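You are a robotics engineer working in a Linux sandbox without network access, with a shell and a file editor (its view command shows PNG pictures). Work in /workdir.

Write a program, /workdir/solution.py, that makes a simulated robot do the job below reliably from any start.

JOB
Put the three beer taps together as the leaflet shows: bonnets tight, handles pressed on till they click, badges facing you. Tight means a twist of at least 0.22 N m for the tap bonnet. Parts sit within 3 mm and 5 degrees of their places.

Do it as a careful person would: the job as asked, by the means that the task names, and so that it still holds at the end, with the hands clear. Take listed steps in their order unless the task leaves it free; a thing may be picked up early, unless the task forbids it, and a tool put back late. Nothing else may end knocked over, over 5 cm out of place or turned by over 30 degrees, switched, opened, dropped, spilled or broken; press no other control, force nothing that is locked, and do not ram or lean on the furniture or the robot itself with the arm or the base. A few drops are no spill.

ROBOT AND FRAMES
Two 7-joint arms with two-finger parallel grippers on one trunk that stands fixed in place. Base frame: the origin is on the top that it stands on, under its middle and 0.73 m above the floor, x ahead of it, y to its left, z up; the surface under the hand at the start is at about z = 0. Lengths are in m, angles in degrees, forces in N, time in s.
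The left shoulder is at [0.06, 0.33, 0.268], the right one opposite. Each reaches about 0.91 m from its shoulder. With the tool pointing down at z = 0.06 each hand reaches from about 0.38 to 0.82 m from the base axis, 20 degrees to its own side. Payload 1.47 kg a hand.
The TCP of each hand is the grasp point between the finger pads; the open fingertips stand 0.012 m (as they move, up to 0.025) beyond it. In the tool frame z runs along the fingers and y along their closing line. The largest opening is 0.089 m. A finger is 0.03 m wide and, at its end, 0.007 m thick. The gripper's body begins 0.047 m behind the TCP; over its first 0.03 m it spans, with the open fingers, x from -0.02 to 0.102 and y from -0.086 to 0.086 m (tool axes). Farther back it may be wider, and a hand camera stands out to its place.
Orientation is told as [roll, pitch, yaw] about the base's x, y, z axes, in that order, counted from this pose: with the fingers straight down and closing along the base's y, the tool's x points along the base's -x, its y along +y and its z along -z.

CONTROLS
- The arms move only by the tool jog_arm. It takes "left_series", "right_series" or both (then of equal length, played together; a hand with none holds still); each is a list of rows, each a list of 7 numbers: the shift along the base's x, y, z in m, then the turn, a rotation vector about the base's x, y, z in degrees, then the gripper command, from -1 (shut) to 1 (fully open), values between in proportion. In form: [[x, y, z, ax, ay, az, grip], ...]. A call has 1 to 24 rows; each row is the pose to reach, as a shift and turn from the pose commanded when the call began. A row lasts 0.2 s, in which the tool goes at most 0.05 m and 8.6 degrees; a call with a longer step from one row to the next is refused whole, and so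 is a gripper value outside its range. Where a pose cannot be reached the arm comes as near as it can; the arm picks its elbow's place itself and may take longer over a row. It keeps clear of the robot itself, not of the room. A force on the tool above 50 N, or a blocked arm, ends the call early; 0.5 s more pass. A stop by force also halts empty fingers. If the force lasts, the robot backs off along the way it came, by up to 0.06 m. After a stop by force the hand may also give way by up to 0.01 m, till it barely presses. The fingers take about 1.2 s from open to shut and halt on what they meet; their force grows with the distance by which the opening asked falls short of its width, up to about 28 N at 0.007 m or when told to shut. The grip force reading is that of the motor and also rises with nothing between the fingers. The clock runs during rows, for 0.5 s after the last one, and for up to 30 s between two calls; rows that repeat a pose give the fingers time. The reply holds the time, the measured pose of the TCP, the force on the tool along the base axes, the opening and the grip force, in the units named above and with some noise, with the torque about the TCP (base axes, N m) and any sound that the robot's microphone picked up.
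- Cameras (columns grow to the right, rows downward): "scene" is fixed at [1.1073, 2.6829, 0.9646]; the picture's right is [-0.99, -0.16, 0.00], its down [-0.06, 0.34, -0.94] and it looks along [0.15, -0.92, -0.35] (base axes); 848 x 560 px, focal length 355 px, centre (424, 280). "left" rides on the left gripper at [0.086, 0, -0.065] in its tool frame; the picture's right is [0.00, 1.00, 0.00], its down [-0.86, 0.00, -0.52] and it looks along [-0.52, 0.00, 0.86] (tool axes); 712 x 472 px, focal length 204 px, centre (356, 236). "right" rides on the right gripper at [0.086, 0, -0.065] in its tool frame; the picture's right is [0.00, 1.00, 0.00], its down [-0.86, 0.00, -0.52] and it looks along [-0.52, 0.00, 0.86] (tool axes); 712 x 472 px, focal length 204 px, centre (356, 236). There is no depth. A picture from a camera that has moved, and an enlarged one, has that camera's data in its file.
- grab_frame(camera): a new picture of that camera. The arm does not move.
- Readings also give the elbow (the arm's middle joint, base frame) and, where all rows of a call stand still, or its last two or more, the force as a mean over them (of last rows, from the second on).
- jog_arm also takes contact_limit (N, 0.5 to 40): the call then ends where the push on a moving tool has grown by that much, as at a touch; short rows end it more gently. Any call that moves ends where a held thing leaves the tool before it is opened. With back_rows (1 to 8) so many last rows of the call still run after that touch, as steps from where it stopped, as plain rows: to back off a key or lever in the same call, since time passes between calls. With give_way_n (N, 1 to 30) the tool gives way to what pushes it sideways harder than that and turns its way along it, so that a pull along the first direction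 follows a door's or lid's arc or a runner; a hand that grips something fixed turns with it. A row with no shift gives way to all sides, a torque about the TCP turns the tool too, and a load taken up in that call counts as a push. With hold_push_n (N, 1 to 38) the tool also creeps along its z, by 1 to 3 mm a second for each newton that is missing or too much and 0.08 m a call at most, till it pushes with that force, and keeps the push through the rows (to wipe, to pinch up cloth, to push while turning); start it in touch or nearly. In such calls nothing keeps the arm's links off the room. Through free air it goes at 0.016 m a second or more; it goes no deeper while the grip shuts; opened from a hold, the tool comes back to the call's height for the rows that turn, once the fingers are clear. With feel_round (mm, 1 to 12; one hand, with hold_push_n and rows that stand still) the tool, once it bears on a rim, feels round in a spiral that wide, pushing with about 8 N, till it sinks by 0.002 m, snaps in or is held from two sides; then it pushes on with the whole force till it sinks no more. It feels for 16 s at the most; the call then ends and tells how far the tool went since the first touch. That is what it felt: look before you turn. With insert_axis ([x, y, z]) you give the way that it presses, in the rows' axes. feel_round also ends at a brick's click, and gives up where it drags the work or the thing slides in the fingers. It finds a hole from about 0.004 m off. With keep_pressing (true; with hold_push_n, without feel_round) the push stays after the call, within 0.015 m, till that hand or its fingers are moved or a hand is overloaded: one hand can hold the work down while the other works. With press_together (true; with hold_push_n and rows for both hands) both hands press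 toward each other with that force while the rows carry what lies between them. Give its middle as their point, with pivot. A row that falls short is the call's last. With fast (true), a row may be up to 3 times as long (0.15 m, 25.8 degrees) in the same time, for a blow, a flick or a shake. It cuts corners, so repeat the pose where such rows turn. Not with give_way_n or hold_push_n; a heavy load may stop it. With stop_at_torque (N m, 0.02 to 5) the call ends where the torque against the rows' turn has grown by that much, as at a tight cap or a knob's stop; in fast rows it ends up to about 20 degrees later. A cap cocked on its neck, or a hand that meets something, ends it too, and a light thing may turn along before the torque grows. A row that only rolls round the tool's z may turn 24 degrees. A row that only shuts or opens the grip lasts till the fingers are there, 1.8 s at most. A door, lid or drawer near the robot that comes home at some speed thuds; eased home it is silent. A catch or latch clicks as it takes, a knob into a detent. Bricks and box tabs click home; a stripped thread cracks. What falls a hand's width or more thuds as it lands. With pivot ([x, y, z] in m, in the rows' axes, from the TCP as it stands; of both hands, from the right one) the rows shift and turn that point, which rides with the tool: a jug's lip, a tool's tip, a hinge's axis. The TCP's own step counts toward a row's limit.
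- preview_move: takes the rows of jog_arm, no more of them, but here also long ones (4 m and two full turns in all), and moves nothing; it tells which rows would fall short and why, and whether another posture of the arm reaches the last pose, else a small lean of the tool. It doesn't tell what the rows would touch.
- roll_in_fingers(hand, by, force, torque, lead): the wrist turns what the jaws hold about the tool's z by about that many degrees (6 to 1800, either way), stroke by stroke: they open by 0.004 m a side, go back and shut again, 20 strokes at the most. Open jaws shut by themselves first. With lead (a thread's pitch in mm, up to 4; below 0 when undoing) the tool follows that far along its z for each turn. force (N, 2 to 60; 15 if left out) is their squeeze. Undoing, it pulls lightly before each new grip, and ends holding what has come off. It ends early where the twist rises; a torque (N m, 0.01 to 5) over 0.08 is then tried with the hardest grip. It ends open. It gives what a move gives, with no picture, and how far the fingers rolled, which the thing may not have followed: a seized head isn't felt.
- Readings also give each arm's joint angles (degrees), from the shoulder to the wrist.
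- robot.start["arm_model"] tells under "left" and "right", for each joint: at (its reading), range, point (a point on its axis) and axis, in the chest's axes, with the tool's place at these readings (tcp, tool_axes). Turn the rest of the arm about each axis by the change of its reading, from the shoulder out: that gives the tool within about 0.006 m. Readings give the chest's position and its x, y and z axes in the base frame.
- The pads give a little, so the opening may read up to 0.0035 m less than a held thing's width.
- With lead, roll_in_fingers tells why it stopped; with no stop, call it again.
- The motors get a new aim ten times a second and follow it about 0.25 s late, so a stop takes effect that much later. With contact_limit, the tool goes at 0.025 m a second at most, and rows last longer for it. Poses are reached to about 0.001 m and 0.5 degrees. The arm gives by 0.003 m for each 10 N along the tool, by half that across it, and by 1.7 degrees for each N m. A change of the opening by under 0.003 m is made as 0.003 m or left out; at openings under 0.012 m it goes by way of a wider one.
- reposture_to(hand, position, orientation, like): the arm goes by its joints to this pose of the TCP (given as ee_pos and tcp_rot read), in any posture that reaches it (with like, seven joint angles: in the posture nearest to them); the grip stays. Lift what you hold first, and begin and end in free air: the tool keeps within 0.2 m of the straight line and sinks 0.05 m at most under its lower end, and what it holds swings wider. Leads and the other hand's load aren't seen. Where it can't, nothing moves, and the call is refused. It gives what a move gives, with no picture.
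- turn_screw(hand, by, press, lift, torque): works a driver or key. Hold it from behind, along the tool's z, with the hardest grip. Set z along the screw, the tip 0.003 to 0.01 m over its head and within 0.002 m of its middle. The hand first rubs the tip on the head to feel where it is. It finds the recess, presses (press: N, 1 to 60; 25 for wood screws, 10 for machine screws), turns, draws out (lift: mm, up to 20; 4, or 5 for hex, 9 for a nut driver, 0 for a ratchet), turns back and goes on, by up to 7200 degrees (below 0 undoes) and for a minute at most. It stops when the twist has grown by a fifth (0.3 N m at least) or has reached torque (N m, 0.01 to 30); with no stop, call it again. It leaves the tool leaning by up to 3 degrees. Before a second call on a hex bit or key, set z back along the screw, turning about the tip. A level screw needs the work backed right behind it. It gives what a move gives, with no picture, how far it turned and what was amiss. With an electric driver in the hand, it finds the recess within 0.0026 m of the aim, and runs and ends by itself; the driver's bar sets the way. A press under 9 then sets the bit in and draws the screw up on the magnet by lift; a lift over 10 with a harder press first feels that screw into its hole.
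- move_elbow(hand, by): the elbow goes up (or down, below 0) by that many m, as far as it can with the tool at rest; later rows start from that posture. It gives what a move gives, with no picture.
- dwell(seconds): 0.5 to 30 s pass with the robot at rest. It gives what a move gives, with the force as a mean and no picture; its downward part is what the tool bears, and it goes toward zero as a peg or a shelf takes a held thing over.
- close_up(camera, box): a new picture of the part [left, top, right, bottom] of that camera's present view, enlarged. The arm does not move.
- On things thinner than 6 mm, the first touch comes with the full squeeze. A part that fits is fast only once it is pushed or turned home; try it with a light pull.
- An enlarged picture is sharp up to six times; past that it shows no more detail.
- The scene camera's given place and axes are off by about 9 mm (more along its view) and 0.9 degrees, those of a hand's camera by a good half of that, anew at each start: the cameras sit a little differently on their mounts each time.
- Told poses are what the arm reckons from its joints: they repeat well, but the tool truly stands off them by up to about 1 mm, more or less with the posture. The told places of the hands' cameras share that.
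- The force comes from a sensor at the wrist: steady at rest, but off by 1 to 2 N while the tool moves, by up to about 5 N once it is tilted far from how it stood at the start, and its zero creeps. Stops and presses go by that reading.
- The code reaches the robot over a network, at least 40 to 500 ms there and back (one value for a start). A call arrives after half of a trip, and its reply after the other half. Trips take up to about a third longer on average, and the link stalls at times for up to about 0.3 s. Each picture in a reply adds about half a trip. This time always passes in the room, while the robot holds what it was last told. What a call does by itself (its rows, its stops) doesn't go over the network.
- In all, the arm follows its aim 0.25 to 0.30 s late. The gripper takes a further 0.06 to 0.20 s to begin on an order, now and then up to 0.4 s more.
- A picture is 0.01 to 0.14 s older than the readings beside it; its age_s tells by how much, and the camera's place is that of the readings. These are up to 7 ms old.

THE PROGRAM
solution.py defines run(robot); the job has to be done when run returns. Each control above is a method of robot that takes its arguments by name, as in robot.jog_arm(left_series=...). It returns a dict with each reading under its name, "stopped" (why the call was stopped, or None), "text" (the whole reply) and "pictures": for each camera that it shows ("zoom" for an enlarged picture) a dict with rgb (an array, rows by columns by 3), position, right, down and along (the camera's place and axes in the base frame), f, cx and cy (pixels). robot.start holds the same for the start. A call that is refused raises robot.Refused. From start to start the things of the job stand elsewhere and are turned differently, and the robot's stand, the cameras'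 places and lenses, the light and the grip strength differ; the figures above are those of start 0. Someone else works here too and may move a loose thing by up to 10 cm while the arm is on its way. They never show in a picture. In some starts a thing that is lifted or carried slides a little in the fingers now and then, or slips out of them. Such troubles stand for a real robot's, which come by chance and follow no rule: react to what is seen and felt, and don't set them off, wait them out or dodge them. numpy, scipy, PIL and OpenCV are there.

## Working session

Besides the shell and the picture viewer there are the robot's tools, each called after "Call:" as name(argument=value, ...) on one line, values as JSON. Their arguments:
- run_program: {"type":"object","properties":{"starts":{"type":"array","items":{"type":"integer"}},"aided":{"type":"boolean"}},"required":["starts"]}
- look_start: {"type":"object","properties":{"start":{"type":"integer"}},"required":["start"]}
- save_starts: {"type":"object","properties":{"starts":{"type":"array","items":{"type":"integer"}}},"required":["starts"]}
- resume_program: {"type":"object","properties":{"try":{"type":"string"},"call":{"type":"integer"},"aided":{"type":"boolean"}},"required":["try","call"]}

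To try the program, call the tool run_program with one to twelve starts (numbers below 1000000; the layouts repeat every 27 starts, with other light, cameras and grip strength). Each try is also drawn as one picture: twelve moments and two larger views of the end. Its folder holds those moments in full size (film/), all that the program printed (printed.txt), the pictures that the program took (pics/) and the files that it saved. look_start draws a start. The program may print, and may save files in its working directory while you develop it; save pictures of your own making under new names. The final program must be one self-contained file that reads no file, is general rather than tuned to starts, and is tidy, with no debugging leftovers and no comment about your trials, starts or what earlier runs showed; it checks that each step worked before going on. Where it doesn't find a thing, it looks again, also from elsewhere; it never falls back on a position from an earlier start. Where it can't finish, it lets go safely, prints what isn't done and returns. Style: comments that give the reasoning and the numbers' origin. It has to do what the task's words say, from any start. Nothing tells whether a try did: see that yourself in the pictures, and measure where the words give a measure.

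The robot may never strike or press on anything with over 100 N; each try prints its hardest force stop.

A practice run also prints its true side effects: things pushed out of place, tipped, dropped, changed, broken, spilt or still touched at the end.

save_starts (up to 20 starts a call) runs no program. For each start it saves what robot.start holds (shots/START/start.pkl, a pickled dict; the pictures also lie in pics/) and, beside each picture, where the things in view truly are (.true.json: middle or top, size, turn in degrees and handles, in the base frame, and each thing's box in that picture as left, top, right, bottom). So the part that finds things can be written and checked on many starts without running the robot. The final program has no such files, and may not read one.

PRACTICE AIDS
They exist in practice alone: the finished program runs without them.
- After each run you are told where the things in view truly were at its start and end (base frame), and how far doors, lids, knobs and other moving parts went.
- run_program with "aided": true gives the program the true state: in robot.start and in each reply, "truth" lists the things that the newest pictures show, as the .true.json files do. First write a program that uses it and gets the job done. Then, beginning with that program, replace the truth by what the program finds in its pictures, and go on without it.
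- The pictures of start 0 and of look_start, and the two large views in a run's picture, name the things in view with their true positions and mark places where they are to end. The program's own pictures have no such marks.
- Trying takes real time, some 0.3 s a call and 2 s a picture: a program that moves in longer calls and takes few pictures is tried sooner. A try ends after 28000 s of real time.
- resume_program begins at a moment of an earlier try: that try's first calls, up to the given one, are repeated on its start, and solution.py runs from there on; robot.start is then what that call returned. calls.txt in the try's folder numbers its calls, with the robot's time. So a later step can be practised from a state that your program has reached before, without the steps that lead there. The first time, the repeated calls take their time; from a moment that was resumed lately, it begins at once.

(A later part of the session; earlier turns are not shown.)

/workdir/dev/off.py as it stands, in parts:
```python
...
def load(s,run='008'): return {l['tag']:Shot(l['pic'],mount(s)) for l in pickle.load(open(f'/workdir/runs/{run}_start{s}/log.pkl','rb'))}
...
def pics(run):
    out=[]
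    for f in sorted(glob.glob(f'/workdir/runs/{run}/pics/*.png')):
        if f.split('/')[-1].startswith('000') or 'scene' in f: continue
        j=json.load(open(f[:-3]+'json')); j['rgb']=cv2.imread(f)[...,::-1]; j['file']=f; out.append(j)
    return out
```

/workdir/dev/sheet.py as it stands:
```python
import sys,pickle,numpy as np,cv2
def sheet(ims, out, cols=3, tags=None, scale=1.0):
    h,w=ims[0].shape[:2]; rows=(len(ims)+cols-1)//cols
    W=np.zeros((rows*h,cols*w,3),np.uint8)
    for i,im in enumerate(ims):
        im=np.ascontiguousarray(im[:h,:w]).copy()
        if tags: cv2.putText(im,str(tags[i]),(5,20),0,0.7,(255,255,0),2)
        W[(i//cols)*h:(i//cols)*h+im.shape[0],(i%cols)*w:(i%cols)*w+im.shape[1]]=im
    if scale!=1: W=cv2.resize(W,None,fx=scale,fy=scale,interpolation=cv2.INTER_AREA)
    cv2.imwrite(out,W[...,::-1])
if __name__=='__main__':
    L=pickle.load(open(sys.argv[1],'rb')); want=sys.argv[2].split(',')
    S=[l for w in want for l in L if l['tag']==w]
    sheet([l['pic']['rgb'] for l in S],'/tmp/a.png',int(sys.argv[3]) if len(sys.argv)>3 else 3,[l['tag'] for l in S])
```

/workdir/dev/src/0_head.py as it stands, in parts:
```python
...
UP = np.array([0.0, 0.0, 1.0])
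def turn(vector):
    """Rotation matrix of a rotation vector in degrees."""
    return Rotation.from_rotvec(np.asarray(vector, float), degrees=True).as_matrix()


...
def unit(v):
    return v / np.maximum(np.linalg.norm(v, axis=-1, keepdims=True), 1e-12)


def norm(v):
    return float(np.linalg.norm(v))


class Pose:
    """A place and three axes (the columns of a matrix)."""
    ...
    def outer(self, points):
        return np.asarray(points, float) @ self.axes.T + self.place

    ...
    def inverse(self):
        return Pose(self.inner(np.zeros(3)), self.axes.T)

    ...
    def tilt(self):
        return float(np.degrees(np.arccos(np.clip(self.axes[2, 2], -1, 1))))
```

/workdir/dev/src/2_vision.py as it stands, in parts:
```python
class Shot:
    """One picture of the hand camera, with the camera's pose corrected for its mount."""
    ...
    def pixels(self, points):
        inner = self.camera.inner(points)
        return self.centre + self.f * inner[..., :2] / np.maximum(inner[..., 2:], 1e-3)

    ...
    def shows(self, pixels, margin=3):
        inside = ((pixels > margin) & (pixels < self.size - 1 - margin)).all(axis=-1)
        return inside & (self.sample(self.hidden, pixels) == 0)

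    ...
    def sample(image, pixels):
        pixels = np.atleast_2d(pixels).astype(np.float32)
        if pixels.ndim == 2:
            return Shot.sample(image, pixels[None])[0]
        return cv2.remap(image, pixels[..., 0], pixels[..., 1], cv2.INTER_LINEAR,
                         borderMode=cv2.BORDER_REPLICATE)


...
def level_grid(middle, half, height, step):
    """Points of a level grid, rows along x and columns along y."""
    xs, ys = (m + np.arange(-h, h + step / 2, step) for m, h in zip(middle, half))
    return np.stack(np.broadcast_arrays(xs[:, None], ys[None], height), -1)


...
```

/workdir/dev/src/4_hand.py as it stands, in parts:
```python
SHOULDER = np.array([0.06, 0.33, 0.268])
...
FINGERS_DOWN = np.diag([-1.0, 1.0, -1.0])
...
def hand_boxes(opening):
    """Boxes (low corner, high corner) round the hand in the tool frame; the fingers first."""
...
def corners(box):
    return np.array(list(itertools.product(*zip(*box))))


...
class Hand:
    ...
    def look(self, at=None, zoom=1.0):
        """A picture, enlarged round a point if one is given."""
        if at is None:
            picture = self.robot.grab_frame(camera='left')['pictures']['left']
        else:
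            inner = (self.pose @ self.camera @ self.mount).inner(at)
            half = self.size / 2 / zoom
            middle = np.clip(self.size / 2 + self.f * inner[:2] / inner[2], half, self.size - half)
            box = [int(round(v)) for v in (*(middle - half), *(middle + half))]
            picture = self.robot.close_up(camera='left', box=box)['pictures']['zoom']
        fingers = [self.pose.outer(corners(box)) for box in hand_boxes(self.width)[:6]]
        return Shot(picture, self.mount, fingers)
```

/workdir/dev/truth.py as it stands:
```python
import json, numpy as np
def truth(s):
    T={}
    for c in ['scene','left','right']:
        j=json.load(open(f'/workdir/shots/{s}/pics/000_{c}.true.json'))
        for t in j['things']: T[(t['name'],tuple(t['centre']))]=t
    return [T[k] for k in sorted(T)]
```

View /tmp/a.png

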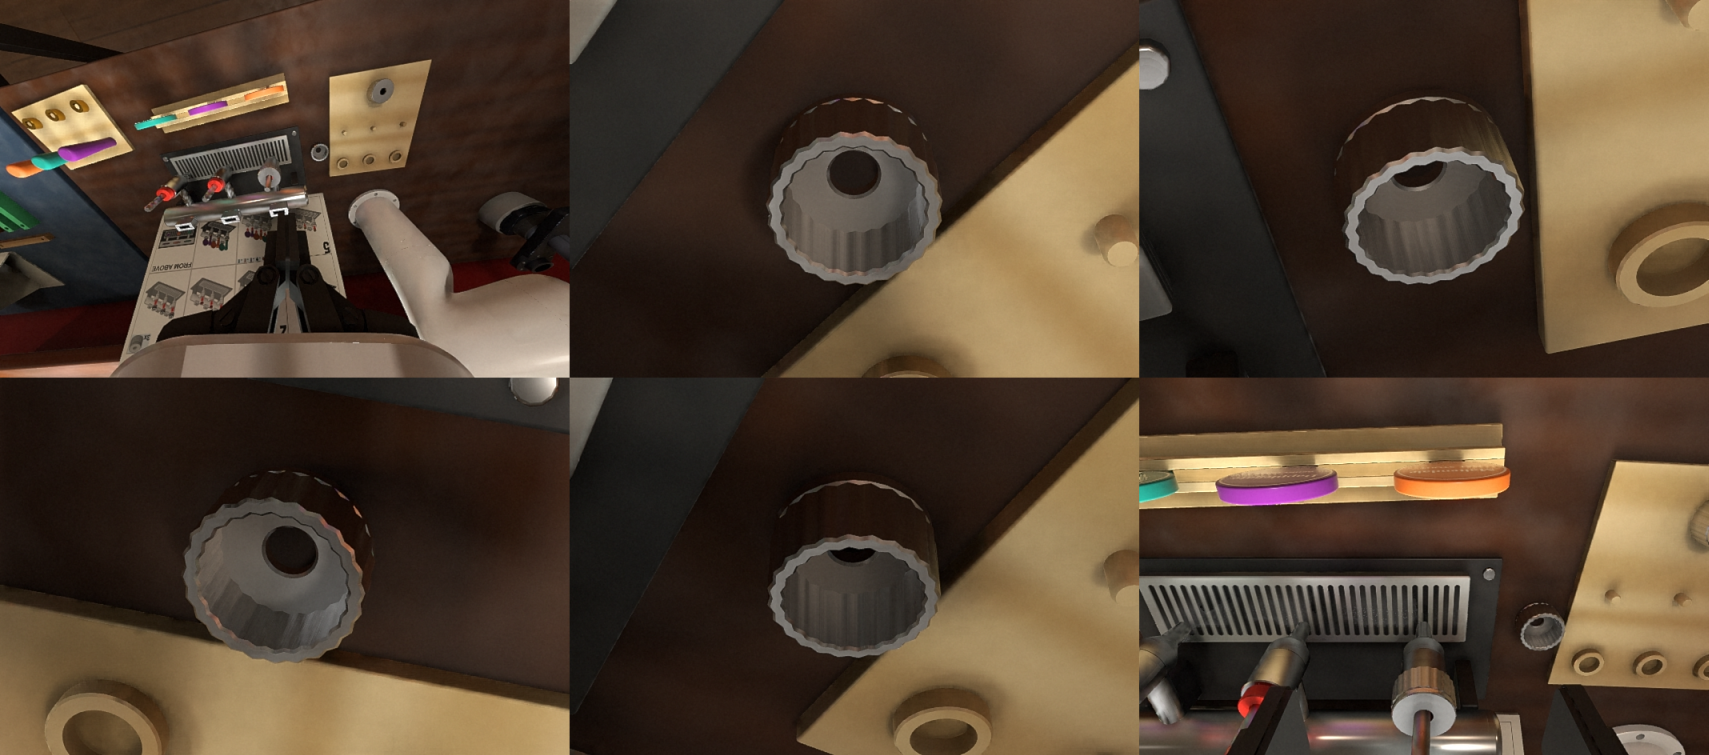

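View /tmp/b.png

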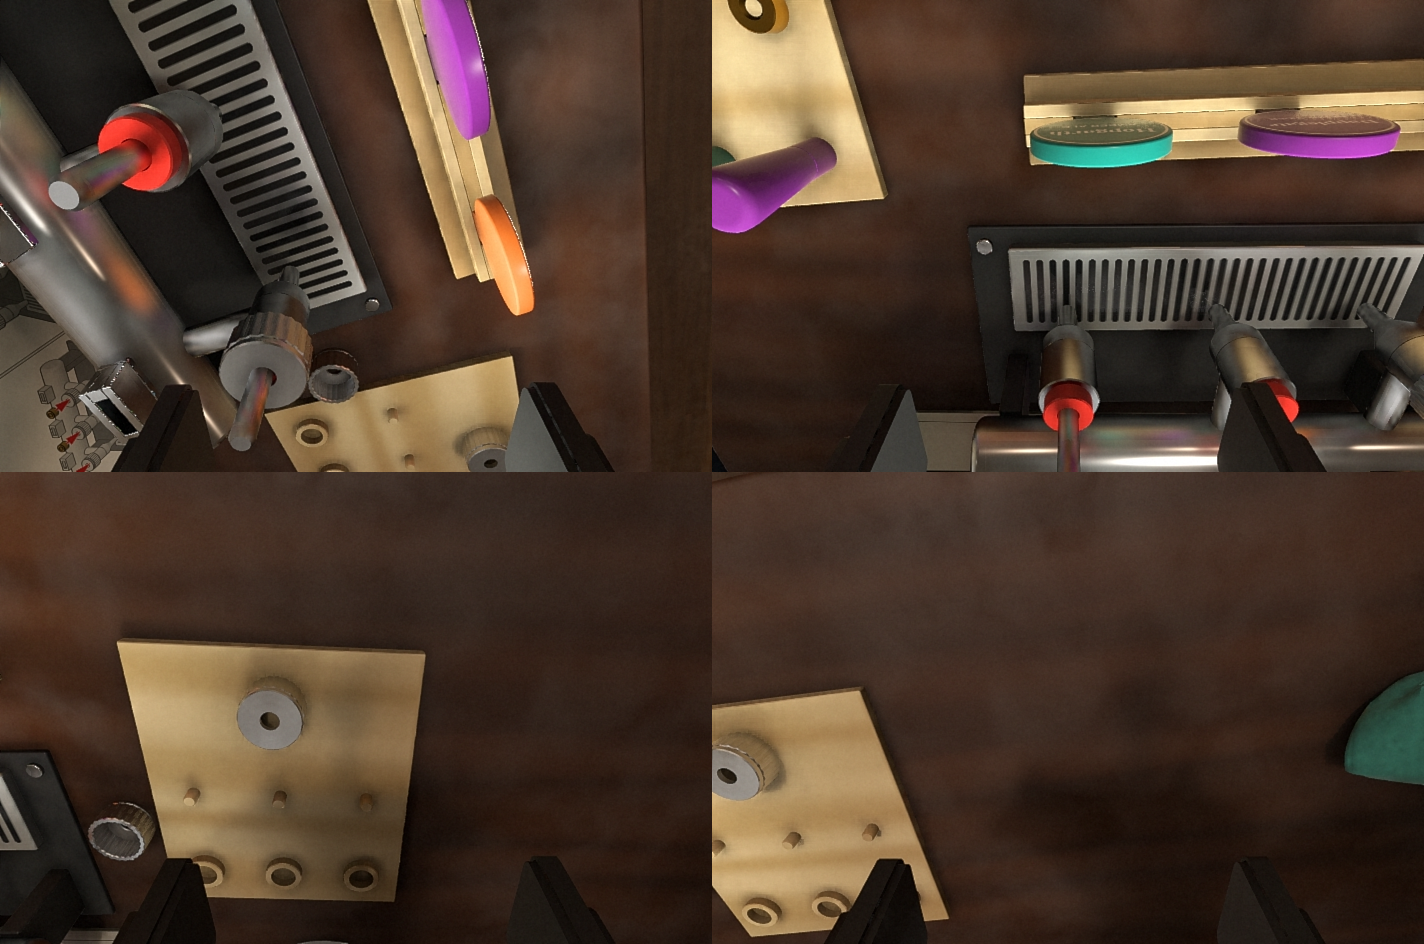

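```bash
cd /workdir; cat > /tmp/v2.py <<'E'
import glob,re,pickle,numpy as np
np.set_printoptions(precision=3,suppress=True,linewidth=200)
for f in sorted(glob.glob('runs/02[346]_start*/printed.txt')):
    out=[];kind=None
    for l in open(f):
        if l.startswith('====='): kind=' '.join(l.split()[1:3])
        if 'truth-minus-belief' in l:
            v=np.array(re.search(r'\[(.*?)\]',l).group(1).split(),float)
            if np.abs(v).max()>2.2: out.append((kind,v.round(1).tolist(),l.split('tilt')[1].strip()))
        if l.startswith('held'):
            v=np.array(re.search(r'\[(.*?)\]',l).group(1).split(),float)
            if np.abs(v).max()>2.2 and kind.split()[0] not in('handle','badge'): out.append(('seen',kind,v.round(1).tolist()))
        if l.startswith('DROPPED'): out.append((kind,l.strip()))
    print(f.split('/')[1],out)
for s in (7,11,15):
    L=pickle.load(open(f'runs/026_start{s}/log.pkl','rb'))
    k=[i for i,e in enumerate(L) if 'left the tool' in str(e[2].get('stopped'))][0]
    for e in L[k-3:k+2]:
        r=e[2]
        if r: print(s,e[0],len(e[1].get('left_series',[])),r['time'],r['left_ee_pos'],r['left_tcp_rot'],r['left_width'],r['stopped'],[l for l in r['text'].split('\n') if 'heard' in l])
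E
python3 /tmp/v2.py; ls runs/026_start7; tail -5 runs/026_start7/printed.txt | cut -c1-300
```

```text
023_start0 [('badge left', [-0.4, 0.7, -7.2], '0')]
024_start1 []
024_start14 []
024_start3 []
024_start5 [('piston left', [-0.7, 0.8, -2.3], '0')]
026_start10 [('handle left', [0.3, 0.3, -11.6], '0'), ('handle middle', [-1.3, 0.1, -3.4], '1'), ('badge middle', [-0.5, -0.1, -5.3], '0')]
026_start11 [('seen', 'piston right', [0.9, -0.1, 2.9]), ('bonnet right', 'DROPPED at [0.32 0.53 0.13]')]
026_start12 []
026_start13 []
026_start15 [('bonnet left', 'DROPPED at [0.28 0.47 0.14]')]
026_start2 [('seen', 'seal middle', [0.0, 0.1, 2.3])]
026_start3 [('piston middle', [-0.8, -0.9, -2.4], '0'), ('handle middle', [0.5, 0.0, -2.3], '1')]
026_start4 []
026_start6 []
026_start7 [('bonnet middle', 'DROPPED at [0.28 0.52 0.19]')]
026_start8 []
026_start9 []
7 jog_arm 2 483.2 [0.3329, 0.2855, 0.0349] [0.0, 0.0, 126.0] 0.0505 None []
7 jog_arm 2 484.7 [0.3328, 0.2855, 0.0349] [-0.1, -0.1, 125.7] 0.0357 None []
7 jog_arm 6 486.5 [0.3331, 0.2857, 0.0655] [0.0, 0.0, 125.7] 0.0345 None []
7 jog_arm 11 489.0 [0.2809, 0.5216, 0.1936] [-0.1, 0.1, 169.2] 0.0 stopped in row 9 (left hand): the held thing left the tool; the commanded pose is now the measured one ['heard: thud']
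calls.txt
film
film.png
log.pkl
pics
printed.txt
solution.py
     truth tap bonnet [0.249, 0.455, 0.011] tilt 180 yaw 176.0
     truth tap bonnet [0.336, 0.346, 0.019] tilt 0 yaw 87.0
Stopped: the arm did not get to its goal (stopped in row 9 (left hand): the held thing left the tool; the commanded pose is now the measured one)
real time 697
                                                                                                                                                                                                                                                                                                            Traceback (most recent call last):
  File "/tmp/v2.py", line 20, in <module>
    if r: print(s,e[0],len(e[1].get('left_series',[])),r['time'],r['left_ee_pos'],r['left_tcp_rot'],r['left_width'],r['stopped'],[l for l in r['text'].split('\n') if 'heard' in l])
                                                       ~^^^^^^^^
KeyError: 'time'
```

View /workdir/shots/7/pics/000_scene.png

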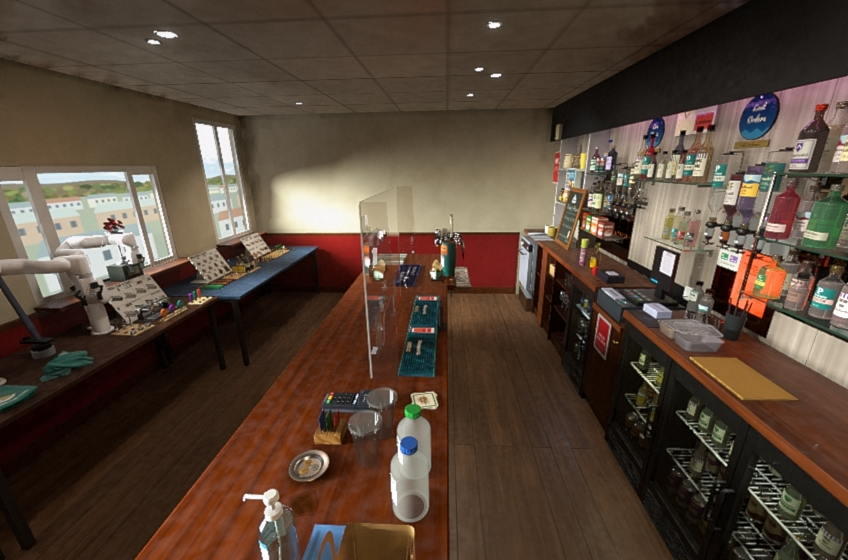

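```bash
cd /workdir; grep -h -A1 FELT runs/02[346]_start*/printed.txt | cut -c1-330 | head -30; grep -n -B4 -A12 FELT runs/026_start6/printed.txt | cut -c1-200 | head -50; cat /tmp/fk.py; python3 -c "
import pickle
s=pickle.load(open('shots/0/start.pkl','rb'));m=s['arm_model']['left'];print(m)"
```

```text
FELT depth 18.9 [-2.49 -0.3  11.06] 0]]
stopped in row 1 (left hand): it sank and bears again, or is held from two sides; the commanded pose is now the measured one stopped in row 1 (left hand): it sank and bears again, or is held from two sides; the commanded pose is now the measured one
--
FELT depth 10.7 [ 0.03  0.43 19.28] 0]]
stopped in row 1 (left hand): it sank and bears again, or is held from two sides; the commanded pose is now the measured one stopped in row 1 (left hand): it sank and bears again, or is held from two sides; the commanded pose is now the measured one
--
FELT depth 8.9 [-0.45 -1.87 21.12] 0]]
stopped in row 1 (left hand): it sank and bears again, or is held from two sides; the commanded pose is now the measured one stopped in row 1 (left hand): it sank and bears again, or is held from two sides; the commanded pose is now the measured one
--
FELT depth 8.5 [ 2.55  2.94 21.35] 0]]
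stopped in row 1 (left hand): it sank and bears again, or is held from two sides; the commanded pose is now the measured one stopped in row 1 (left hand): it sank and bears again, or is held from two sides; the commanded pose is now the measured one
--
FELT depth 13.2 [ 0.82 -1.63 16.82] 001, 1.0]] None
   press [ 0.   0.9 -0.3] [ 2.1  1.9 12.2] False None
--
FELT depth 48.9 [-2.52  0.28 -2.09] 0.0, 1.0]]
stopped in row 1 (left hand): it sank and bears again, or is held from two sides; the commanded pose is now the measured one stopped in row 1 (left hand): it sank and bears again, or is held from two sides; the commanded pose is now the measured one
--
FELT depth 15.2 [-1.1  -1.14  1.08] 002, 1.0]] None
   press [0.5 0.5 0. ] [ 0.7 -0.6 13.3] False None
--
FELT depth 12.5 [ 0.99  2.38 17.49] 001, 1.0]] None
   press [ 0.9 -0.8 -0.1] [-0.9 -7.9 10.7] False None
--
FELT depth 29.4 [ 0.04 -0.87  0.56] 0.0, 1.0]]
stopped in row 1 (left hand): it sank and bears again, or is held from two sides; the commanded pose is now the measured one stopped in row 1 (left hand): it sank and bears again, or is held from two sides; the commanded pose is now the measured one
--
FELT depth 8.7 [-0.44 -2.61 21.23] 1, -0.0001, 1.0]] None
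   press [-0.1  1.6 -0.1] [-5.5  8.  11.9] False None
--
52-grip piston yaw -172 lean 20 [ 0.13 -0.14 -0.45] 0.0087 27.5 [ 0.   0.2 -0.6] elbow [-0.033, 0.263, 0.543] [-29.6, -32.5, 13.8, 171.1, 3.9, 60.4, -14.1]
53-held piston shift [ 0.16 -0.39  0.66] [ 0.   -0.14  0.  ] 0.95 0.0087
54-     truth-minus-belief [-0.63 -0.25 -0.51] tilt 0
55-down piston depth 2.7 of 30.0 [0.4 0.2 1.1] stopped in row 1 (left hand): the force on the tool changed 
56:FELT depth 8.7 [-0.44 -2.61 21.23] 1, -0.0001, 1.0]] None
57-   press [-0.1  1.6 -0.1] [-5.5  8.  11.9] False None
58-   press [-0.1  1.8 -0.2] [-5.2  5.3 18. ] False None
59-   press [ 0.2  2.1 -2.3] [-4.5  4.4 18.3] False None
60-   press [-0.2  1.9 -5.1] [-2.9  6.3 18.5] False None
61-   press [-0.2  2.  -8.5] [-2.4  6.6 18.1] False None
62-   press [ -0.2   2.  -11. ] [-1.3  6.1 19.1] False None
63-   press [ -0.2   1.9 -14.1] [-1.2  6.3 18.9] False None
64-   press [ -0.4   2.2 -17.6] [-1.1  6.1 18.6] False None
65-   press [ -0.1   2.3 -19.8] [-1.6  6.  18.8] False None
66-   press [ -0.2   2.1 -21.1] [-2.8  3.6 23.9] False None
67-   press [ -0.1   2.1 -21.2] [-3.5  3.4 29.1] False None
68-seated at [-0.54 -0.51  0.03]
--
236-grip handle yaw -129 lean 0 [ 1.06  0.24 -0.15] 0.0244 28.0 [0.5 0.3 0.9] elbow [0.156, 0.5289, 0.468] [-63.2, 37.8, -3.9, 89.5, 3.3, 52.8, -17.0]
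237-held handle shift [-1.08 -1.21  1.78] [ 0.   -1.85 -0.  ] 0.66 0.0244
238-     truth-minus-belief [ 0.7  -0.07  0.26] tilt 1
239-down handle depth 1.8 of 23.0 [ 0.1 -0.1  0. ] stopped in row 1 (left hand): the force on the tool changed 
240:FELT depth 21.6 [ 1.16 -4.72  1.4 ] 1, -0.0001, 1.0]] None
241-   press [ 0.4  1.4 -0.1] [ 1.   2.4 11.7] False None
242-   press [ 1.1  1.3 -0.4] [-0.3  1.8 17.6] False None
243-   press [ 1.2  1.6 -0.6] [ 0.5  0.  22.9] False None
244-   press [ 1.5  1.2 -0.9] [ 0.3  1.7 26.9] False None
245-   HEARD ['heard: snap']
246-   press [ 1.1  1.2 -2.4] [ 0.2  0.6 30.5] True None
247-clicked True
248-seated at [ 2.26 -3.52 -1.  ]
249-check handle [ 0.35 -0.89  2.1 ] 0.65
250-===== handle middle 1114.1
251-located handle orange [323.37 947.62   7.35] moved [-0.02  0.05  0.23] 0.74
252-last look handle [ 0.1  -0.27  0.  ] 0.83
exec(open('/workdir/dev/off.py').read())
def chain(model,q):
    P=Pose([0,0,0.268]); out=[]
    for a,p,q0,qi in zip(model['axis'],model['point'],model['at'],q):
        a=unit(np.array(a)); p=np.array(p)
        out.append((P.outer(p),P.axes@a))
        R=turn(a*(qi-q0)); P=P@Pose(p-R@p,R)
    return out,P@Pose(model['tcp'],np.array(model['tool_axes']).T)
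{'at': [-88.57, -14.68, -0.15, 109.5, -0.05, 85.14, 91.23], 'range': [[-175.0, 175.0], [-116.0, 118.0], [-175.0, 175.0], [-3.0, 181.0], [-175.0, 175.0], [-95.0, 178.0], [-175.0, 175.0]], 'point': [[0.06, 0.33, 0.0], [0.06, 0.33, 0.0], [0.0582, 0.2558, 0.2835], [0.0593, 0.3065, 0.2968], [0.067, 0.6543, 0.3452], [0.067, 0.6543, 0.3452], [0.0687, 0.7303, 0.2483]], 'axis': [[0.0, 0.0, -1.0], [-0.9997, 0.0249, 0.0], [0.0063, 0.2533, -0.9674], [-0.9998, 0.0223, -0.0007], [-0.0223, -0.9962, 0.084], [-0.9998, 0.0224, 0.0002], [0.0002, -0.0007, 1.0]], 'slides': [False, False, False, False, False, False, False], 'tcp': [0.0686, 0.7304, 0.0985], 'tool_axes': [[-1.0, 0.0008, 0.0002], [0.0008, 1.0, 0.0007], [-0.0002, 0.0007, -1.0]]}
```

```bash
cd /workdir; cat > /tmp/v3.py <<'E'
import glob,re,pickle,numpy as np
np.set_printoptions(precision=4,suppress=True,linewidth=200)
L=pickle.load(open('runs/026_start6/log.pkl','rb'))
ks=[i for i,e in enumerate(L) if 'feel_round' in e[1]]
for k in ks:
  print('---')
  for e in L[k-1:k+(18 if k==ks[0] else 1)]:
    r=e[2]
    if 'time' in r and e[0]=='jog_arm': print(np.array(e[1]['left_series'][-1]),r['left_ee_pos'],r['left_tcp_rot'],r['left_force'],r['left_width'],str(r['stopped'])[:50])
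print(L[ks[0]][2]['text'][:300]); print(L[ks[0]][2]['text'][-300:])
for f in sorted(glob.glob('runs/02[346]_start*/printed.txt')):
    print(f[5:17],[ (l.split()[1],l.split()[3]) for l in open(f) if l.startswith('down') and float(l.split()[3])<5.5], [l[:90] for l in open(f) if l.startswith('TROUBLE')])
E
python3 /tmp/v3.py
```

```text
---
[-0.0001 -0.0003 -0.034  -0.0472 -0.1213  0.1172 -1.    ] [0.2617, 0.7303, 0.1711] [-0.1, -20.2, 179.8] [0.2, 0.4, -0.1] 0.0087 stopped in row 1 (left hand): the force on the too
[ 0.      0.      0.     -0.0948 -0.2424  0.     -1.    ] [0.261, 0.7273, 0.165] [-1.5, -20.2, -178.9] [-6.1, 12.9, 5.5] 0.0087 None
[-0.0012  0.0025 -0.003  -1.4051 -0.2634 -0.     -1.    ] [0.2609, 0.7289, 0.1649] [0.1, -19.8, -179.3] [-5.7, 8.2, 10.7] 0.0087 None
[-0.001   0.0006 -0.003   0.      0.      0.     -1.    ] [0.2609, 0.7291, 0.1648] [0.1, -19.7, -179.5] [-5.4, 5.5, 16.8] 0.0087 None
[-0.001 -0.    -0.003  0.     0.     0.    -1.   ] [0.2612, 0.7294, 0.1627] [0.2, -19.5, -179.6] [-4.7, 4.6, 17.1] 0.0087 None
[-0.001  -0.0004 -0.003   0.      0.      0.     -1.    ] [0.2608, 0.7292, 0.1599] [0.0, -19.3, -179.6] [-3.1, 6.5, 17.3] 0.0087 None
[-0.0005  0.0001 -0.003   0.      0.      0.     -1.    ] [0.2608, 0.7293, 0.1565] [0.1, -19.2, -179.6] [-2.6, 6.8, 16.9] 0.0087 None
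[-0.0004  0.0001 -0.003   0.      0.      0.     -1.    ] [0.2608, 0.7293, 0.154] [0.1, -19.2, -179.7] [-1.5, 6.3, 17.9] 0.0087 None
[-0.0001  0.     -0.003   0.      0.      0.     -1.    ] [0.2608, 0.7292, 0.1509] [0.1, -19.1, -179.7] [-1.4, 6.5, 17.7] 0.0087 None
[-0.0001  0.0001 -0.003   0.      0.      0.     -1.    ] [0.2606, 0.7295, 0.1474] [0.2, -19.2, -179.7] [-1.3, 6.3, 17.4] 0.0087 None
[ 0.     -0.0001 -0.003   0.      0.      0.     -1.    ] [0.2609, 0.7296, 0.1452] [0.2, -19.2, -179.7] [-1.8, 6.2, 17.6] 0.0087 None
[-0.0003 -0.0002 -0.003   0.      0.      0.     -1.    ] [0.2608, 0.7294, 0.1439] [0.2, -19.2, -179.7] [-3.0, 3.8, 22.7] 0.0087 None
[-0.0004 -0.0005 -0.003   0.      0.      0.     -1.    ] [0.2609, 0.7294, 0.1438] [0.1, -19.2, -179.7] [-3.7, 3.6, 27.9] 0.0087 None
[ 0.0059 -0.0002  0.0118  0.      0.      0.     -1.    ] [0.2613, 0.7293, 0.1438] [0.1, -19.6, -179.5] [-4.9, 13.0, 4.7] 0.0087 None
[ 0.      0.      0.      0.      0.      0.     -0.3251] [0.2612, 0.7294, 0.1438] [0.0, -19.6, -179.6] [0.0, 0.4, -0.7] 0.0297 None
[ 0.      0.      0.0529  0.      0.      0.     -0.3251] [0.265, 0.7219, 0.1922] [1.6, -19.4, 179.9] [0.1, 0.3, -0.7] 0.0297 None
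[-0.0041  0.0075  0.0045  1.5042  0.5636  0.1461 -0.3251] [0.2605, 0.7303, 0.1957] [0.4, -20.2, -179.7] [0.3, 0.5, -0.7] 0.0297 None
[ 0.      0.      0.      0.      0.      0.     -0.3251] [0.2605, 0.7301, 0.1956] [0.4, -20.2, -179.7] [0.1, 0.4, -0.7] 0.0297 None
---
[-0.      0.0001 -0.0269 -0.      0.05   -0.05   -1.    ] [0.2619, 0.5506, 0.2177] [0.0, 0.0, -179.9] [0.4, 0.3, 0.3] 0.0244 stopped in row 1 (left hand): the force on the too
[ 0.      0.      0.     -0.0002  0.1    -0.     -1.    ] [0.2626, 0.5461, 0.1979] [-1.2, 0.5, -179.9] [2.2, 6.3, 8.1] 0.0244 None
time: 193.7
left_ee_pos: [0.261, 0.7273, 0.165]
left_tcp_rot: [-1.5, -20.2, -178.9]
left_force: [-6.1, 12.9, 5.5]
left_mean force: [-0.73, 0.47, 6.67]
left_moment: [0.61, 0.46, 0.05]
left_width: 0.0087
left_grip_force: 28.2
left_joint angles: [-45.2, 7.4, -10.2, 118.7, -17.5, 65.8, -45.8]
left_elbow
4, -124.7]
right_elbow: [0.0781, -0.302, 0.564]
left joints allow a turn about the tool's z of: [130.0, -220.0]
the left tool went since the first touch: [-0.0005, -0.0033, -0.0061]
chest position: [0.0003, -0.0001, 0.268]
chest axes: [[1.0, 0.0, 0.0001], [0.0, 1.0, 0.0001], [-0.0001, -0.0001, 1.0]]
023_start0/p [('piston', '0.7'), ('piston', '1.7'), ('piston', '4.6')] ['TROUBLE bonnet right the fingers did not close on the bonnet 0]] 0.0501\n']
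024_start1/p [('seal', '5.3'), ('seal', '4.9'), ('collar', '3.3')] []
024_start14/ [('piston', '4.1'), ('piston', '5.4'), ('piston', '5.1')] []
024_start3/p [('piston', '3.0'), ('piston', '5.0'), ('piston', '2.8')] ['TROUBLE collar left the arm did not get to its goal (stopped in row 5 (left hand): the arm', 'TROUBLE collar left the arm did not get to its goal (stopped in row 2 (left hand): the arm', 'TROUBLE collar left the arm did not get to its goal (stopped in row 2 (left hand): the arm', 'TROUBLE collar middle the arm did not get to its goal (stopped in row 2 (left hand): the a', 'TROUBLE collar middle the arm did not get to its goal (stopped in row 2 (left hand): the a', 'TROUBLE collar middle the arm did not get to its goal (stopped in row 2 (left hand): the a', 'TROUBLE collar right the arm did not get to its goal (stopped in row 2 (left hand): the ar', 'TROUBLE collar right the arm did not get to its goal (stopped in row 2 (left hand): the ar', 'TROUBLE collar right the arm did not get to its goal (stopped in row 1 (left hand): the ar', 'TROUBLE handle left the arm did not get to its goal (stopped in row 2 (left hand): the arm', 'TROUBLE handle left the arm did not get to its goal (stopped in row 2 (left hand): the arm', 'TROUBLE handle left the arm did not get to its goal (stopped in row 2 (left hand): the arm', 'TROUBLE handle middle the arm did not get to its goal (stopped in row 2 (left hand): the a', 'TROUBLE handle middle the arm did not get to its goal (stopped in row 2 (left hand): the a', 'TROUBLE handle middle the arm did not get to its goal (stopped in row 2 (left hand): the a', 'TROUBLE handle right the arm did not get to its goal (stopped in row 2 (left hand): the ar', 'TROUBLE handle right the arm did not get to its goal (stopped in row 2 (left hand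): the ar', 'TROUBLE handle right the arm did not get to its goal (stopped in row 3 (left hand): the ar', 'TROUBLE badge left the arm did not get to its goal (stopped in row 3 (left hand): the arm ', 'TROUBLE badge left the arm did not get to its goal (stopped in row 2 (left hand): the arm ', 'TROUBLE badge left the arm did not get to its goal (stopped in row 3 (left hand): the arm ', 'TROUBLE badge middle the arm did not get to its goal (stopped in row 1 (left hand): the ar', 'TROUBLE badge middle the arm did not get to its goal (stopped in row 2 (left hand): the ar', 'TROUBLE badge middle the arm did not get to its goal (stopped in row 2 (left hand): the ar', 'TROUBLE badge right the arm did not get to its goal (stopped in row 6 (left hand): the arm', 'TROUBLE badge right the arm did not get to its goal (stopped in row 2 (left hand): the arm', 'TROUBLE badge right the arm did not get to its goal (stopped in row 2 (left hand): the arm']
024_start5/p [('piston', '3.8'), ('piston', '5.2'), ('piston', '-0.2'), ('seal', '2.5'), ('badge', '-1.4')] []
026_start10/ [('piston', '4.0'), ('piston', '3.2'), ('piston', '3.5')] []
026_start11/ [('piston', '3.3'), ('piston', '4.3'), ('piston', '2.9')] ['TROUBLE bonnet right the arm did not get to its goal (stopped in row 4 (left hand): the he']
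026_start12/ [('piston', '3.9')] []
026_start13/ [('piston', '4.9'), ('piston', '4.3'), ('piston', '3.9')] []
026_start15/ [('piston', '0.8'), ('piston', '5.4'), ('piston', '4.1'), ('seal', '4.3')] ['TROUBLE bonnet left the arm did not get to its goal (stopped in row 5 (left hand): the hel']
026_start2/p [('piston', '5.4'), ('piston', '5.3'), ('piston', '5.0')] []
026_start3/p [('piston', '4.3'), ('piston', '3.7'), ('seal', '4.5')] []
026_start4/p [('piston', '4.1'), ('piston', '4.6')] []
026_start6/p [('piston', '3.3'), ('piston', '4.3'), ('piston', '2.7'), ('handle', '1.8')] ['TROUBLE piston right the arm did not get to its goal (None) 0]] 0.0297\n', 'TROUBLE piston right no piston was found 0]] 0.0297\n', 'TROUBLE piston right no piston was found 0]] 0.0297\n']
026_start7/p [('piston', '4.9'), ('piston', '3.0'), ('piston', '3.8')] ['TROUBLE bonnet middle the arm did not get to its goal (stopped in row 9 (left hand): the h']
026_start8/p [('piston', '3.4'), ('piston', '4.9'), ('piston', '4.6'), ('seal', '3.2')] []
026_start9/p [('piston', '4.1'), ('piston', '4.6'), ('piston', '3.7')] []
```

```bash
cd /workdir; cat > /tmp/p1.py <<'E'
exec(open('/tmp/fk.py').read())
def posture(stance):
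    tool = stance.axes[:, 2]
    flange = stance.place - 0.247 * tool - SHOULDER
    forearm = unit(flange * [1, 1, 0])
    for _ in range(8):
        offset = unit(forearm - tool * (forearm @ tool))
        wrist = flange - 0.076 * offset
        reach, out = norm(wrist), unit(wrist * [1, 1, 0])
        if not 0.13 < reach < 0.63:
            return None
        rise = np.arcsin(wrist[2] / reach) + np.arccos((0.298**2 + reach**2 - 0.351**2) / (2 * 0.298 * reach))
        elbow = 0.298 * (np.cos(rise) * out + np.sin(rise) * UP)
        across = np.cross(UP, out)
        line = unit(wrist - elbow)
        forearm = 0.975 * line + 0.221 * np.cross(across, line)
    roll = np.arctan2(tool @ across, tool @ np.cross(across, forearm))
    twist = np.arctan2(offset @ stance.axes[:, 1], offset @ stance.axes[:, 0])
    return elbow + SHOULDER, out, np.degrees([roll, np.arccos(forearm @ tool), twist]), reach
if __name__=='__main__':
  rows=[]
  for f in sorted(glob.glob('runs/02[67]_start*/log.pkl')):
    for e in pickle.load(open(f,'rb')):
        r=e[2]
        if 'left_ee_pos' in r and abs(r['left_joint angles'][2])<1.5:
            P=Pose(r['left_ee_pos'],Rotation.from_euler('xyz',r['left_tcp_rot'],degrees=True).as_matrix()@FINGERS_DOWN)
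            p=posture(P)
            if p: rows.append([*r['left_joint angles'],*p[2],*(p[0]-r['left_elbow'])*1000,P.tilt()])
            else: print('none',r['left_ee_pos'])
  R=np.array(rows); print(len(R)); np.set_printoptions(precision=1)
  print(R[np.argsort(-abs(R[:,4]))[::12][:14]])
  print(R[:,4:7].min(0),R[:,4:7].max(0))
E
python3 /tmp/p1.py
```

```text
440
[[-28.5 -20.7   0.5 154.2 -13.1  57.3 -39.7  13.3  57.2 -39.5  -0.7   0.8   0.2 165. ]
 [-58.6  38.9   0.3  66.9   3.1  70.  -37.9  -3.3  69.9 -38.    1.   -0.4   0.4 174.7]
 [-49.3 -26.5   1.3 159.5   1.6  46.6 -49.   -0.8  46.6 -48.5  -1.8   1.7   0.  179.3]
 [-49.3 -26.4   1.4 159.3   1.4  46.8 -48.8  -0.5  46.7 -48.1  -2.5   2.3   0.  179.5]
 [-46.8 -31.5  -0.4 153.   -1.   59.  -46.2   0.8  58.9 -46.3   0.7  -0.3   0.8 179.2]
 [-52.  -37.5   0.9 150.4   0.9  67.3 -51.8  -0.3  67.3 -51.2  -2.    2.    0.7 179.7]
 [-46.5 -25.8  -1.3 159.3  -0.8  46.6  80.5   0.   46.6  79.9   2.1  -2.4  -0.  179.9]
 [-58.1 -43.   -1.4 159.9  -0.8  63.   31.9  -0.2  62.9  30.8   5.4  -3.3   0.6 179.8]
 [-74.9  28.    1.4 105.3  -0.8  47.  -14.4  -0.1  46.9 -14.9   3.   -0.5   0.3 179.8]
 [-46.5 -25.9  -1.4 159.4  -0.7  46.4  80.   -0.2  46.3  79.4   2.3  -1.4   0.1 179.9]
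 [-48.4 -33.4   0.5 151.7   0.6  61.4 -48.1  -0.3  61.3 -47.8  -1.3   0.9  -0.1 179.6]
 [-55.7 -10.2  -1.2 146.   -0.6  44.4  80.3   0.2  44.3  80.    0.9  -0.9  -0.  179.8]
 [-54.  -33.9   0.5 148.4   0.5  65.4 -53.7  -0.3  65.3 -53.5  -1.4   0.8   0.8 179.7]
 [-49.1 -37.7  -0.6 141.2  -0.5  76.8 -49.4   0.1  76.8 -49.8   1.5  -1.2   0.4 179.6]]
[-13.1  22.5 -76.4] [ 6.5 85.  81. ]
```

```bash
cd /workdir; cat > /tmp/p2.py <<'E'
exec(open('/workdir/dev/off.py').read())
import re,warnings
def survey(run):
    m=[l for l in open(f'/workdir/runs/{run}/printed.txt') if l.startswith('mount')][-1]
    a,b=[np.array(x.split(),float) for x in re.findall(r'\[(.*?)\]',m)]
    M=Pose(a/1000,turn(b))
    L=[e for e in pickle.load(open(f'/workdir/runs/{run}/log.pkl','rb')) if e[0]=='grab_frame'][:9]
    P=[p for p in pics(run) if 'left' in p['file']][:9]
    out=[]
    for p,e in zip(P,L):
        told=Shot(p,M).told
        cam=Pose([0.086,0,-0.065],np.array([[0,1,0],[-.857,0,-.515],[-.515,0,.857]]).T)
        tool=told@cam.inverse()
        out.append(Shot(p,M,[tool.outer(corners(b)) for b in hand_boxes(0.0889)[:8]]))
    return out
if __name__=='__main__':
  ims=[]
  for run in ('026_start7','026_start11','026_start15'):
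    S=survey(run); grid=level_grid((0.27,0.55),(0.27,0.6),0,0.002)
    cuts=np.array([np.where(s.shows(s.pixels(grid))[...,None],s.sample(s.soft,s.pixels(grid)),np.nan) for s in S])
    med=np.nan_to_num(np.nanmedian(cuts,0))
    g=np.linalg.norm(cv2.morphologyEx(cv2.GaussianBlur(med,(0,0),1),cv2.MORPH_GRADIENT,np.ones((3,3))),axis=2)
    ims+= [np.clip((med/16)**2*1.5,0,255).astype(np.uint8), np.repeat(np.clip(g*10,0,255).astype(np.uint8)[...,None],3,2)]
  sheet(ims,'/tmp/a.png',2,scale=1.2)
E
python3 /tmp/p2.py 2>&1 | grep -v -i warn
```

```text
(no output)
```

View /tmp/a.png

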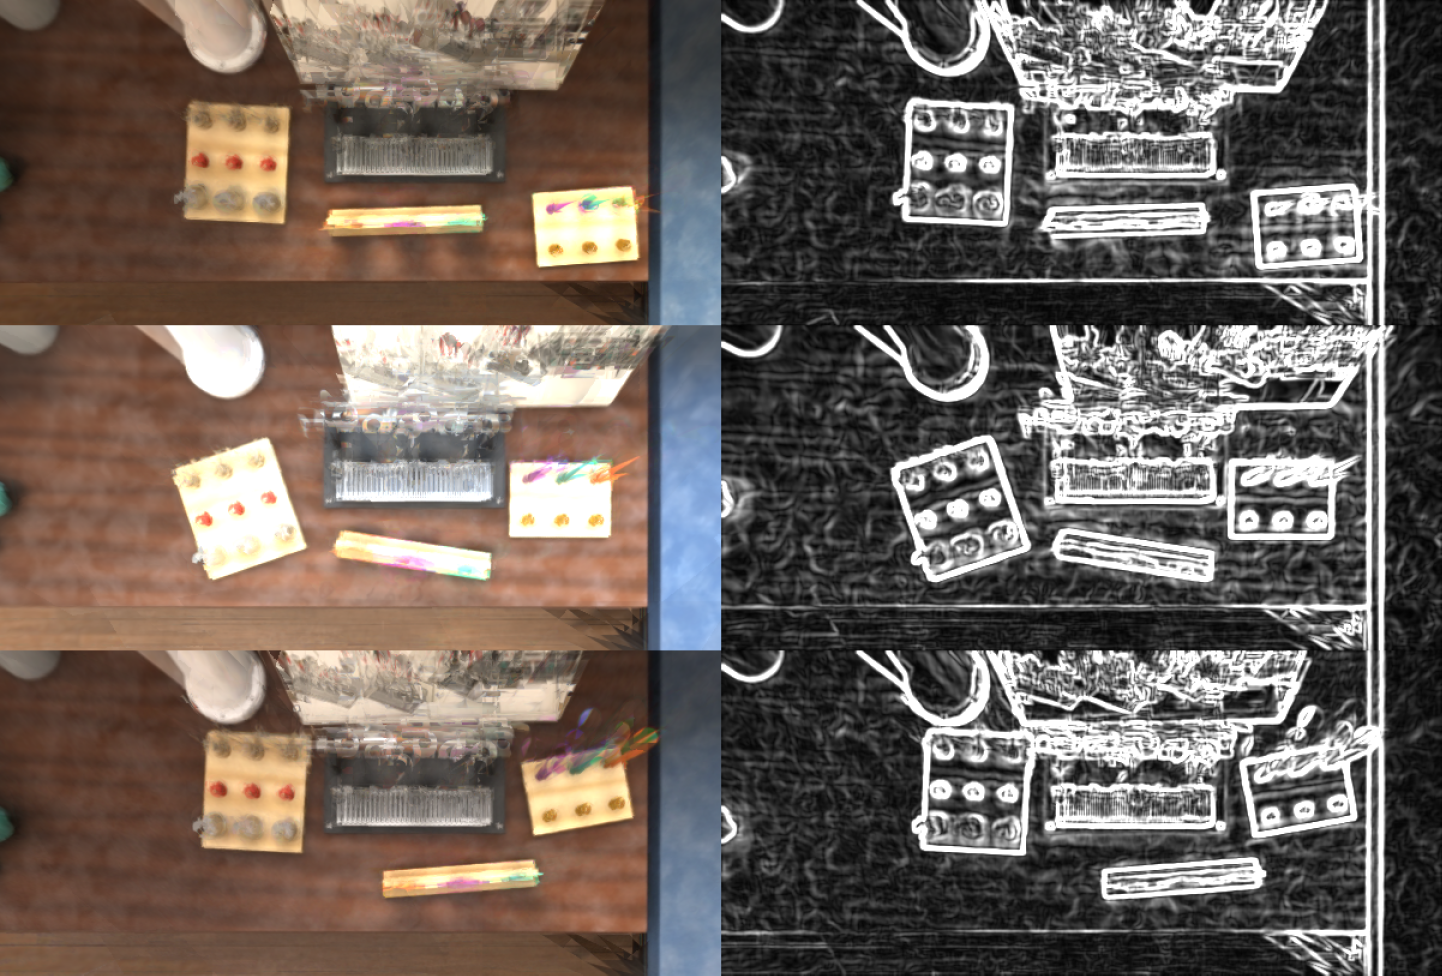

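```bash
cd /workdir; cat > /tmp/p3.py <<'E'
exec(open('/tmp/fk.py').read())
np.set_printoptions(precision=3)
for f in sorted(glob.glob('runs/01[16]_start*/log.pkl'))+['runs/024_start3/log.pkl']:
    try: L=pickle.load(open(f,'rb'))
    except Exception as e: print(f,e); continue
    n=0
    for i,e in enumerate(L):
        r=e[2] if isinstance(e,tuple) else {}
        if 'blocked' in str(r.get('stopped')):
            print(f[5:16],i,r['left_ee_pos'],r['left_joint angles'],r['left_elbow']); n+=1
            if n>4: break
best=[]
for f in sorted(glob.glob('runs/02[346]_start*/log.pkl')):
    for e in pickle.load(open(f,'rb')):
        r=e[2]
        if 'left_elbow' in r and 'start3/' not in f: best.append([*r['left_joint angles'],*r['left_elbow']])
B=np.array(best); print(B[np.argsort(-B[:,0])[:40:8]]); print(B[np.argsort(B[:,7])[:40:8]])
E
python3 /tmp/p3.py; python3 - <<'E'
import cv2,glob
f=sorted(glob.glob('/workdir/runs/026_start7/film/*'));print(f)
E
```

```text
024_start3/ 517 [0.2837, 0.8113, 0.1855] [60.0, -27.4, -116.1, 105.4, -26.9, 64.8, -24.3] [0.023, 0.4879, 0.518]
024_start3/ 522 [0.2863, 0.8106, 0.1852] [60.4, -27.0, -116.2, 105.8, -27.5, 64.3, -23.3] [0.0251, 0.487, 0.5188]
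024_start3/ 527 [0.2878, 0.8106, 0.1865] [60.1, -27.1, -115.8, 105.7, -27.3, 64.1, -23.4] [0.0239, 0.4869, 0.5179]
024_start3/ 531 [0.288, 0.8102, 0.1867] [60.1, -27.1, -115.7, 105.7, -27.3, 64.2, -23.5] [0.0241, 0.4872, 0.5189]
024_start3/ 532 [0.2883, 0.8106, 0.1873] [60.1, -27.1, -115.6, 105.7, -27.3, 64.3, -23.3] [0.0241, 0.4872, 0.5189]
[[ 22.5   -41.5     2.7   167.2    -1.2    69.3   -11.1    -0.084   0.387   0.522]
 [ 21.9   -36.8     2.7   174.2    -1.6    57.5   -11.     -0.065   0.377   0.534]
 [ 14.9   -23.7    -4.1   177.9    -3.     25.6   -13.5    -0.007   0.352   0.557]
 [ 13.9   -40.8     6.9   154.9     1.2    74.9   -21.6    -0.089   0.36    0.524]
 [ 12.5   -35.      6.    173.     -0.3    61.5   -10.7    -0.063   0.352   0.538]]
[[-25.7   -60.    -28.7   168.6   -26.3    69.9   -11.4    -0.159   0.253   0.455]
 [-21.9   -52.1   -31.3   155.8   -25.5    73.3    56.1    -0.139   0.279   0.484]
 [-22.4   -50.9   -32.9   158.4   -26.9    69.6    55.5    -0.135   0.28    0.487]
 [-22.9   -51.6   -13.6   156.8   -11.     74.4   -28.1    -0.127   0.264   0.49 ]
 [-28.7   -49.5   -25.3   154.7   -20.1    72.8    50.4    -0.119   0.258   0.494]]
['/workdir/runs/026_start7/film/00_0s.png', '/workdir/runs/026_start7/film/01_24s.png', '/workdir/runs/026_start7/film/02_64s.png', '/workdir/runs/026_start7/film/03_86s.png', '/workdir/runs/026_start7/film/04_109s.png', '/workdir/runs/026_start7/film/05_136s.png', '/workdir/runs/026_start7/film/06_168s.png', '/workdir/runs/026_start7/film/07_212s.png', '/workdir/runs/026_start7/film/08_263s.png', '/workdir/runs/026_start7/film/09_325s.png', '/workdir/runs/026_start7/film/10_404s.png', '/workdir/runs/026_start7/film/11_492s.png']
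```

```bash
cd /workdir; python3 - <<'E'
import cv2,glob,numpy as np,sys
sys.path.insert(0,'dev')
from sheet import sheet
f=sorted(glob.glob('/workdir/runs/024_start3/film/*'));print([x[-12:] for x in f])
ims=[cv2.imread(x)[...,::-1] for x in (f[0],f[6],f[-1])]
print(ims[0].shape)
sheet(ims,'/tmp/a.png',3,scale=0.7)
E
grep -h -i "hardest\|force stop" runs/016*/printed.txt runs/024_start3/printed.txt | head; grep -h "blocked" runs/016*/printed.txt | cut -c1-300 | head -5; ls runs/016*
```

```text
['lm/00_0s.png', 'm/01_91s.png', '/02_151s.png', '/03_300s.png', '/04_577s.png', '/05_814s.png', '/06_832s.png', '/07_917s.png', '/08_943s.png', '/09_962s.png', '/10_973s.png', '11_1017s.png']
(400, 640, 3)
turn t126 [0.2576, 0.6394, 0.1294] e [0. 0. 0.] [0. 0. 0.] F [-3.8, 11.2, -18.5] M [0.08, 0.0, 0.02] w 0.0347 27.8 ['left hand out of reach, approached as far as the arm can: row 6 (row 6: joint 7 at its end (1 is at the shoulder); short by 0.0 m and 6.0 degrees)', 'the left upper arm leant on something, up to 353 N', 'hardest press of base, trunk or arm so far: 346 N', 'stops so far: 1', 'stopped in row 6 (left hand): the arm was blocked (upper arm on something outside); the commanded pose is now the measured one']
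roll t193 [0.2609, 0.6407, 0.1258] e [0. 0. 0.] [0. 0. 0.] F [-0.3, -0.1, -0.2] M [0.01, -0.06, -0.01] w 0.0524 0.1 ['hardest press of base, trunk or arm so far: 346 N', 'stops so far: 1', 'fingers rolled: 880.0', 'strokes: 6']
hardest press of base, trunk or arm so far: 346 N
strokes: 6 ['stopped', 'text', 'time', 'chest position', 'chest axes', 'hardest press of base, trunk or arm so far', 'stops so far', 'fingers rolled', 'strokes', 'truth', 'pictures']
roll t219 [0.2606, 0.6401, 0.125] e [0. 0. 0.] [0. 0. 0.] F [-0.4, -0.1, -0.2] M [0.02, -0.05, 0.0] w 0.0532 0.2 ['hardest press of base, trunk or arm so far: 346 N', 'stops so far: 1', 'fingers rolled: 53.0', 'strokes: 2', 'stopped: the twist at the wrist rose to the torque asked for']
hardest press of base, trunk or arm so far: 346 N
stopped: the twist at the wrist rose to the torque asked for ['stopped', 'text', 'time', 'chest position', 'chest axes', 'hardest press of base, trunk or arm so far', 'stops so far', 'fingers rolled', 'strokes', 'truth', 'pictures']
hardest press of base, trunk or arm so far: 173 N
hardest press of base, trunk or arm so far: 228 N
hardest press of base, trunk or arm so far: 228 N
turn t126 [0.2576, 0.6394, 0.1294] e [0. 0. 0.] [0. 0. 0.] F [-3.8, 11.2, -18.5] M [0.08, 0.0, 0.02] w 0.0347 27.8 ['left hand out of reach, approached as far as the arm can: row 6 (row 6: joint 7 at its end (1 is at the shoulder); short by 0.0 m and 6.0 degrees)', 'the left upper arm leant on somet
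calls.txt
film
film.png
log.pkl
pics
printed.txt
solution.py
```

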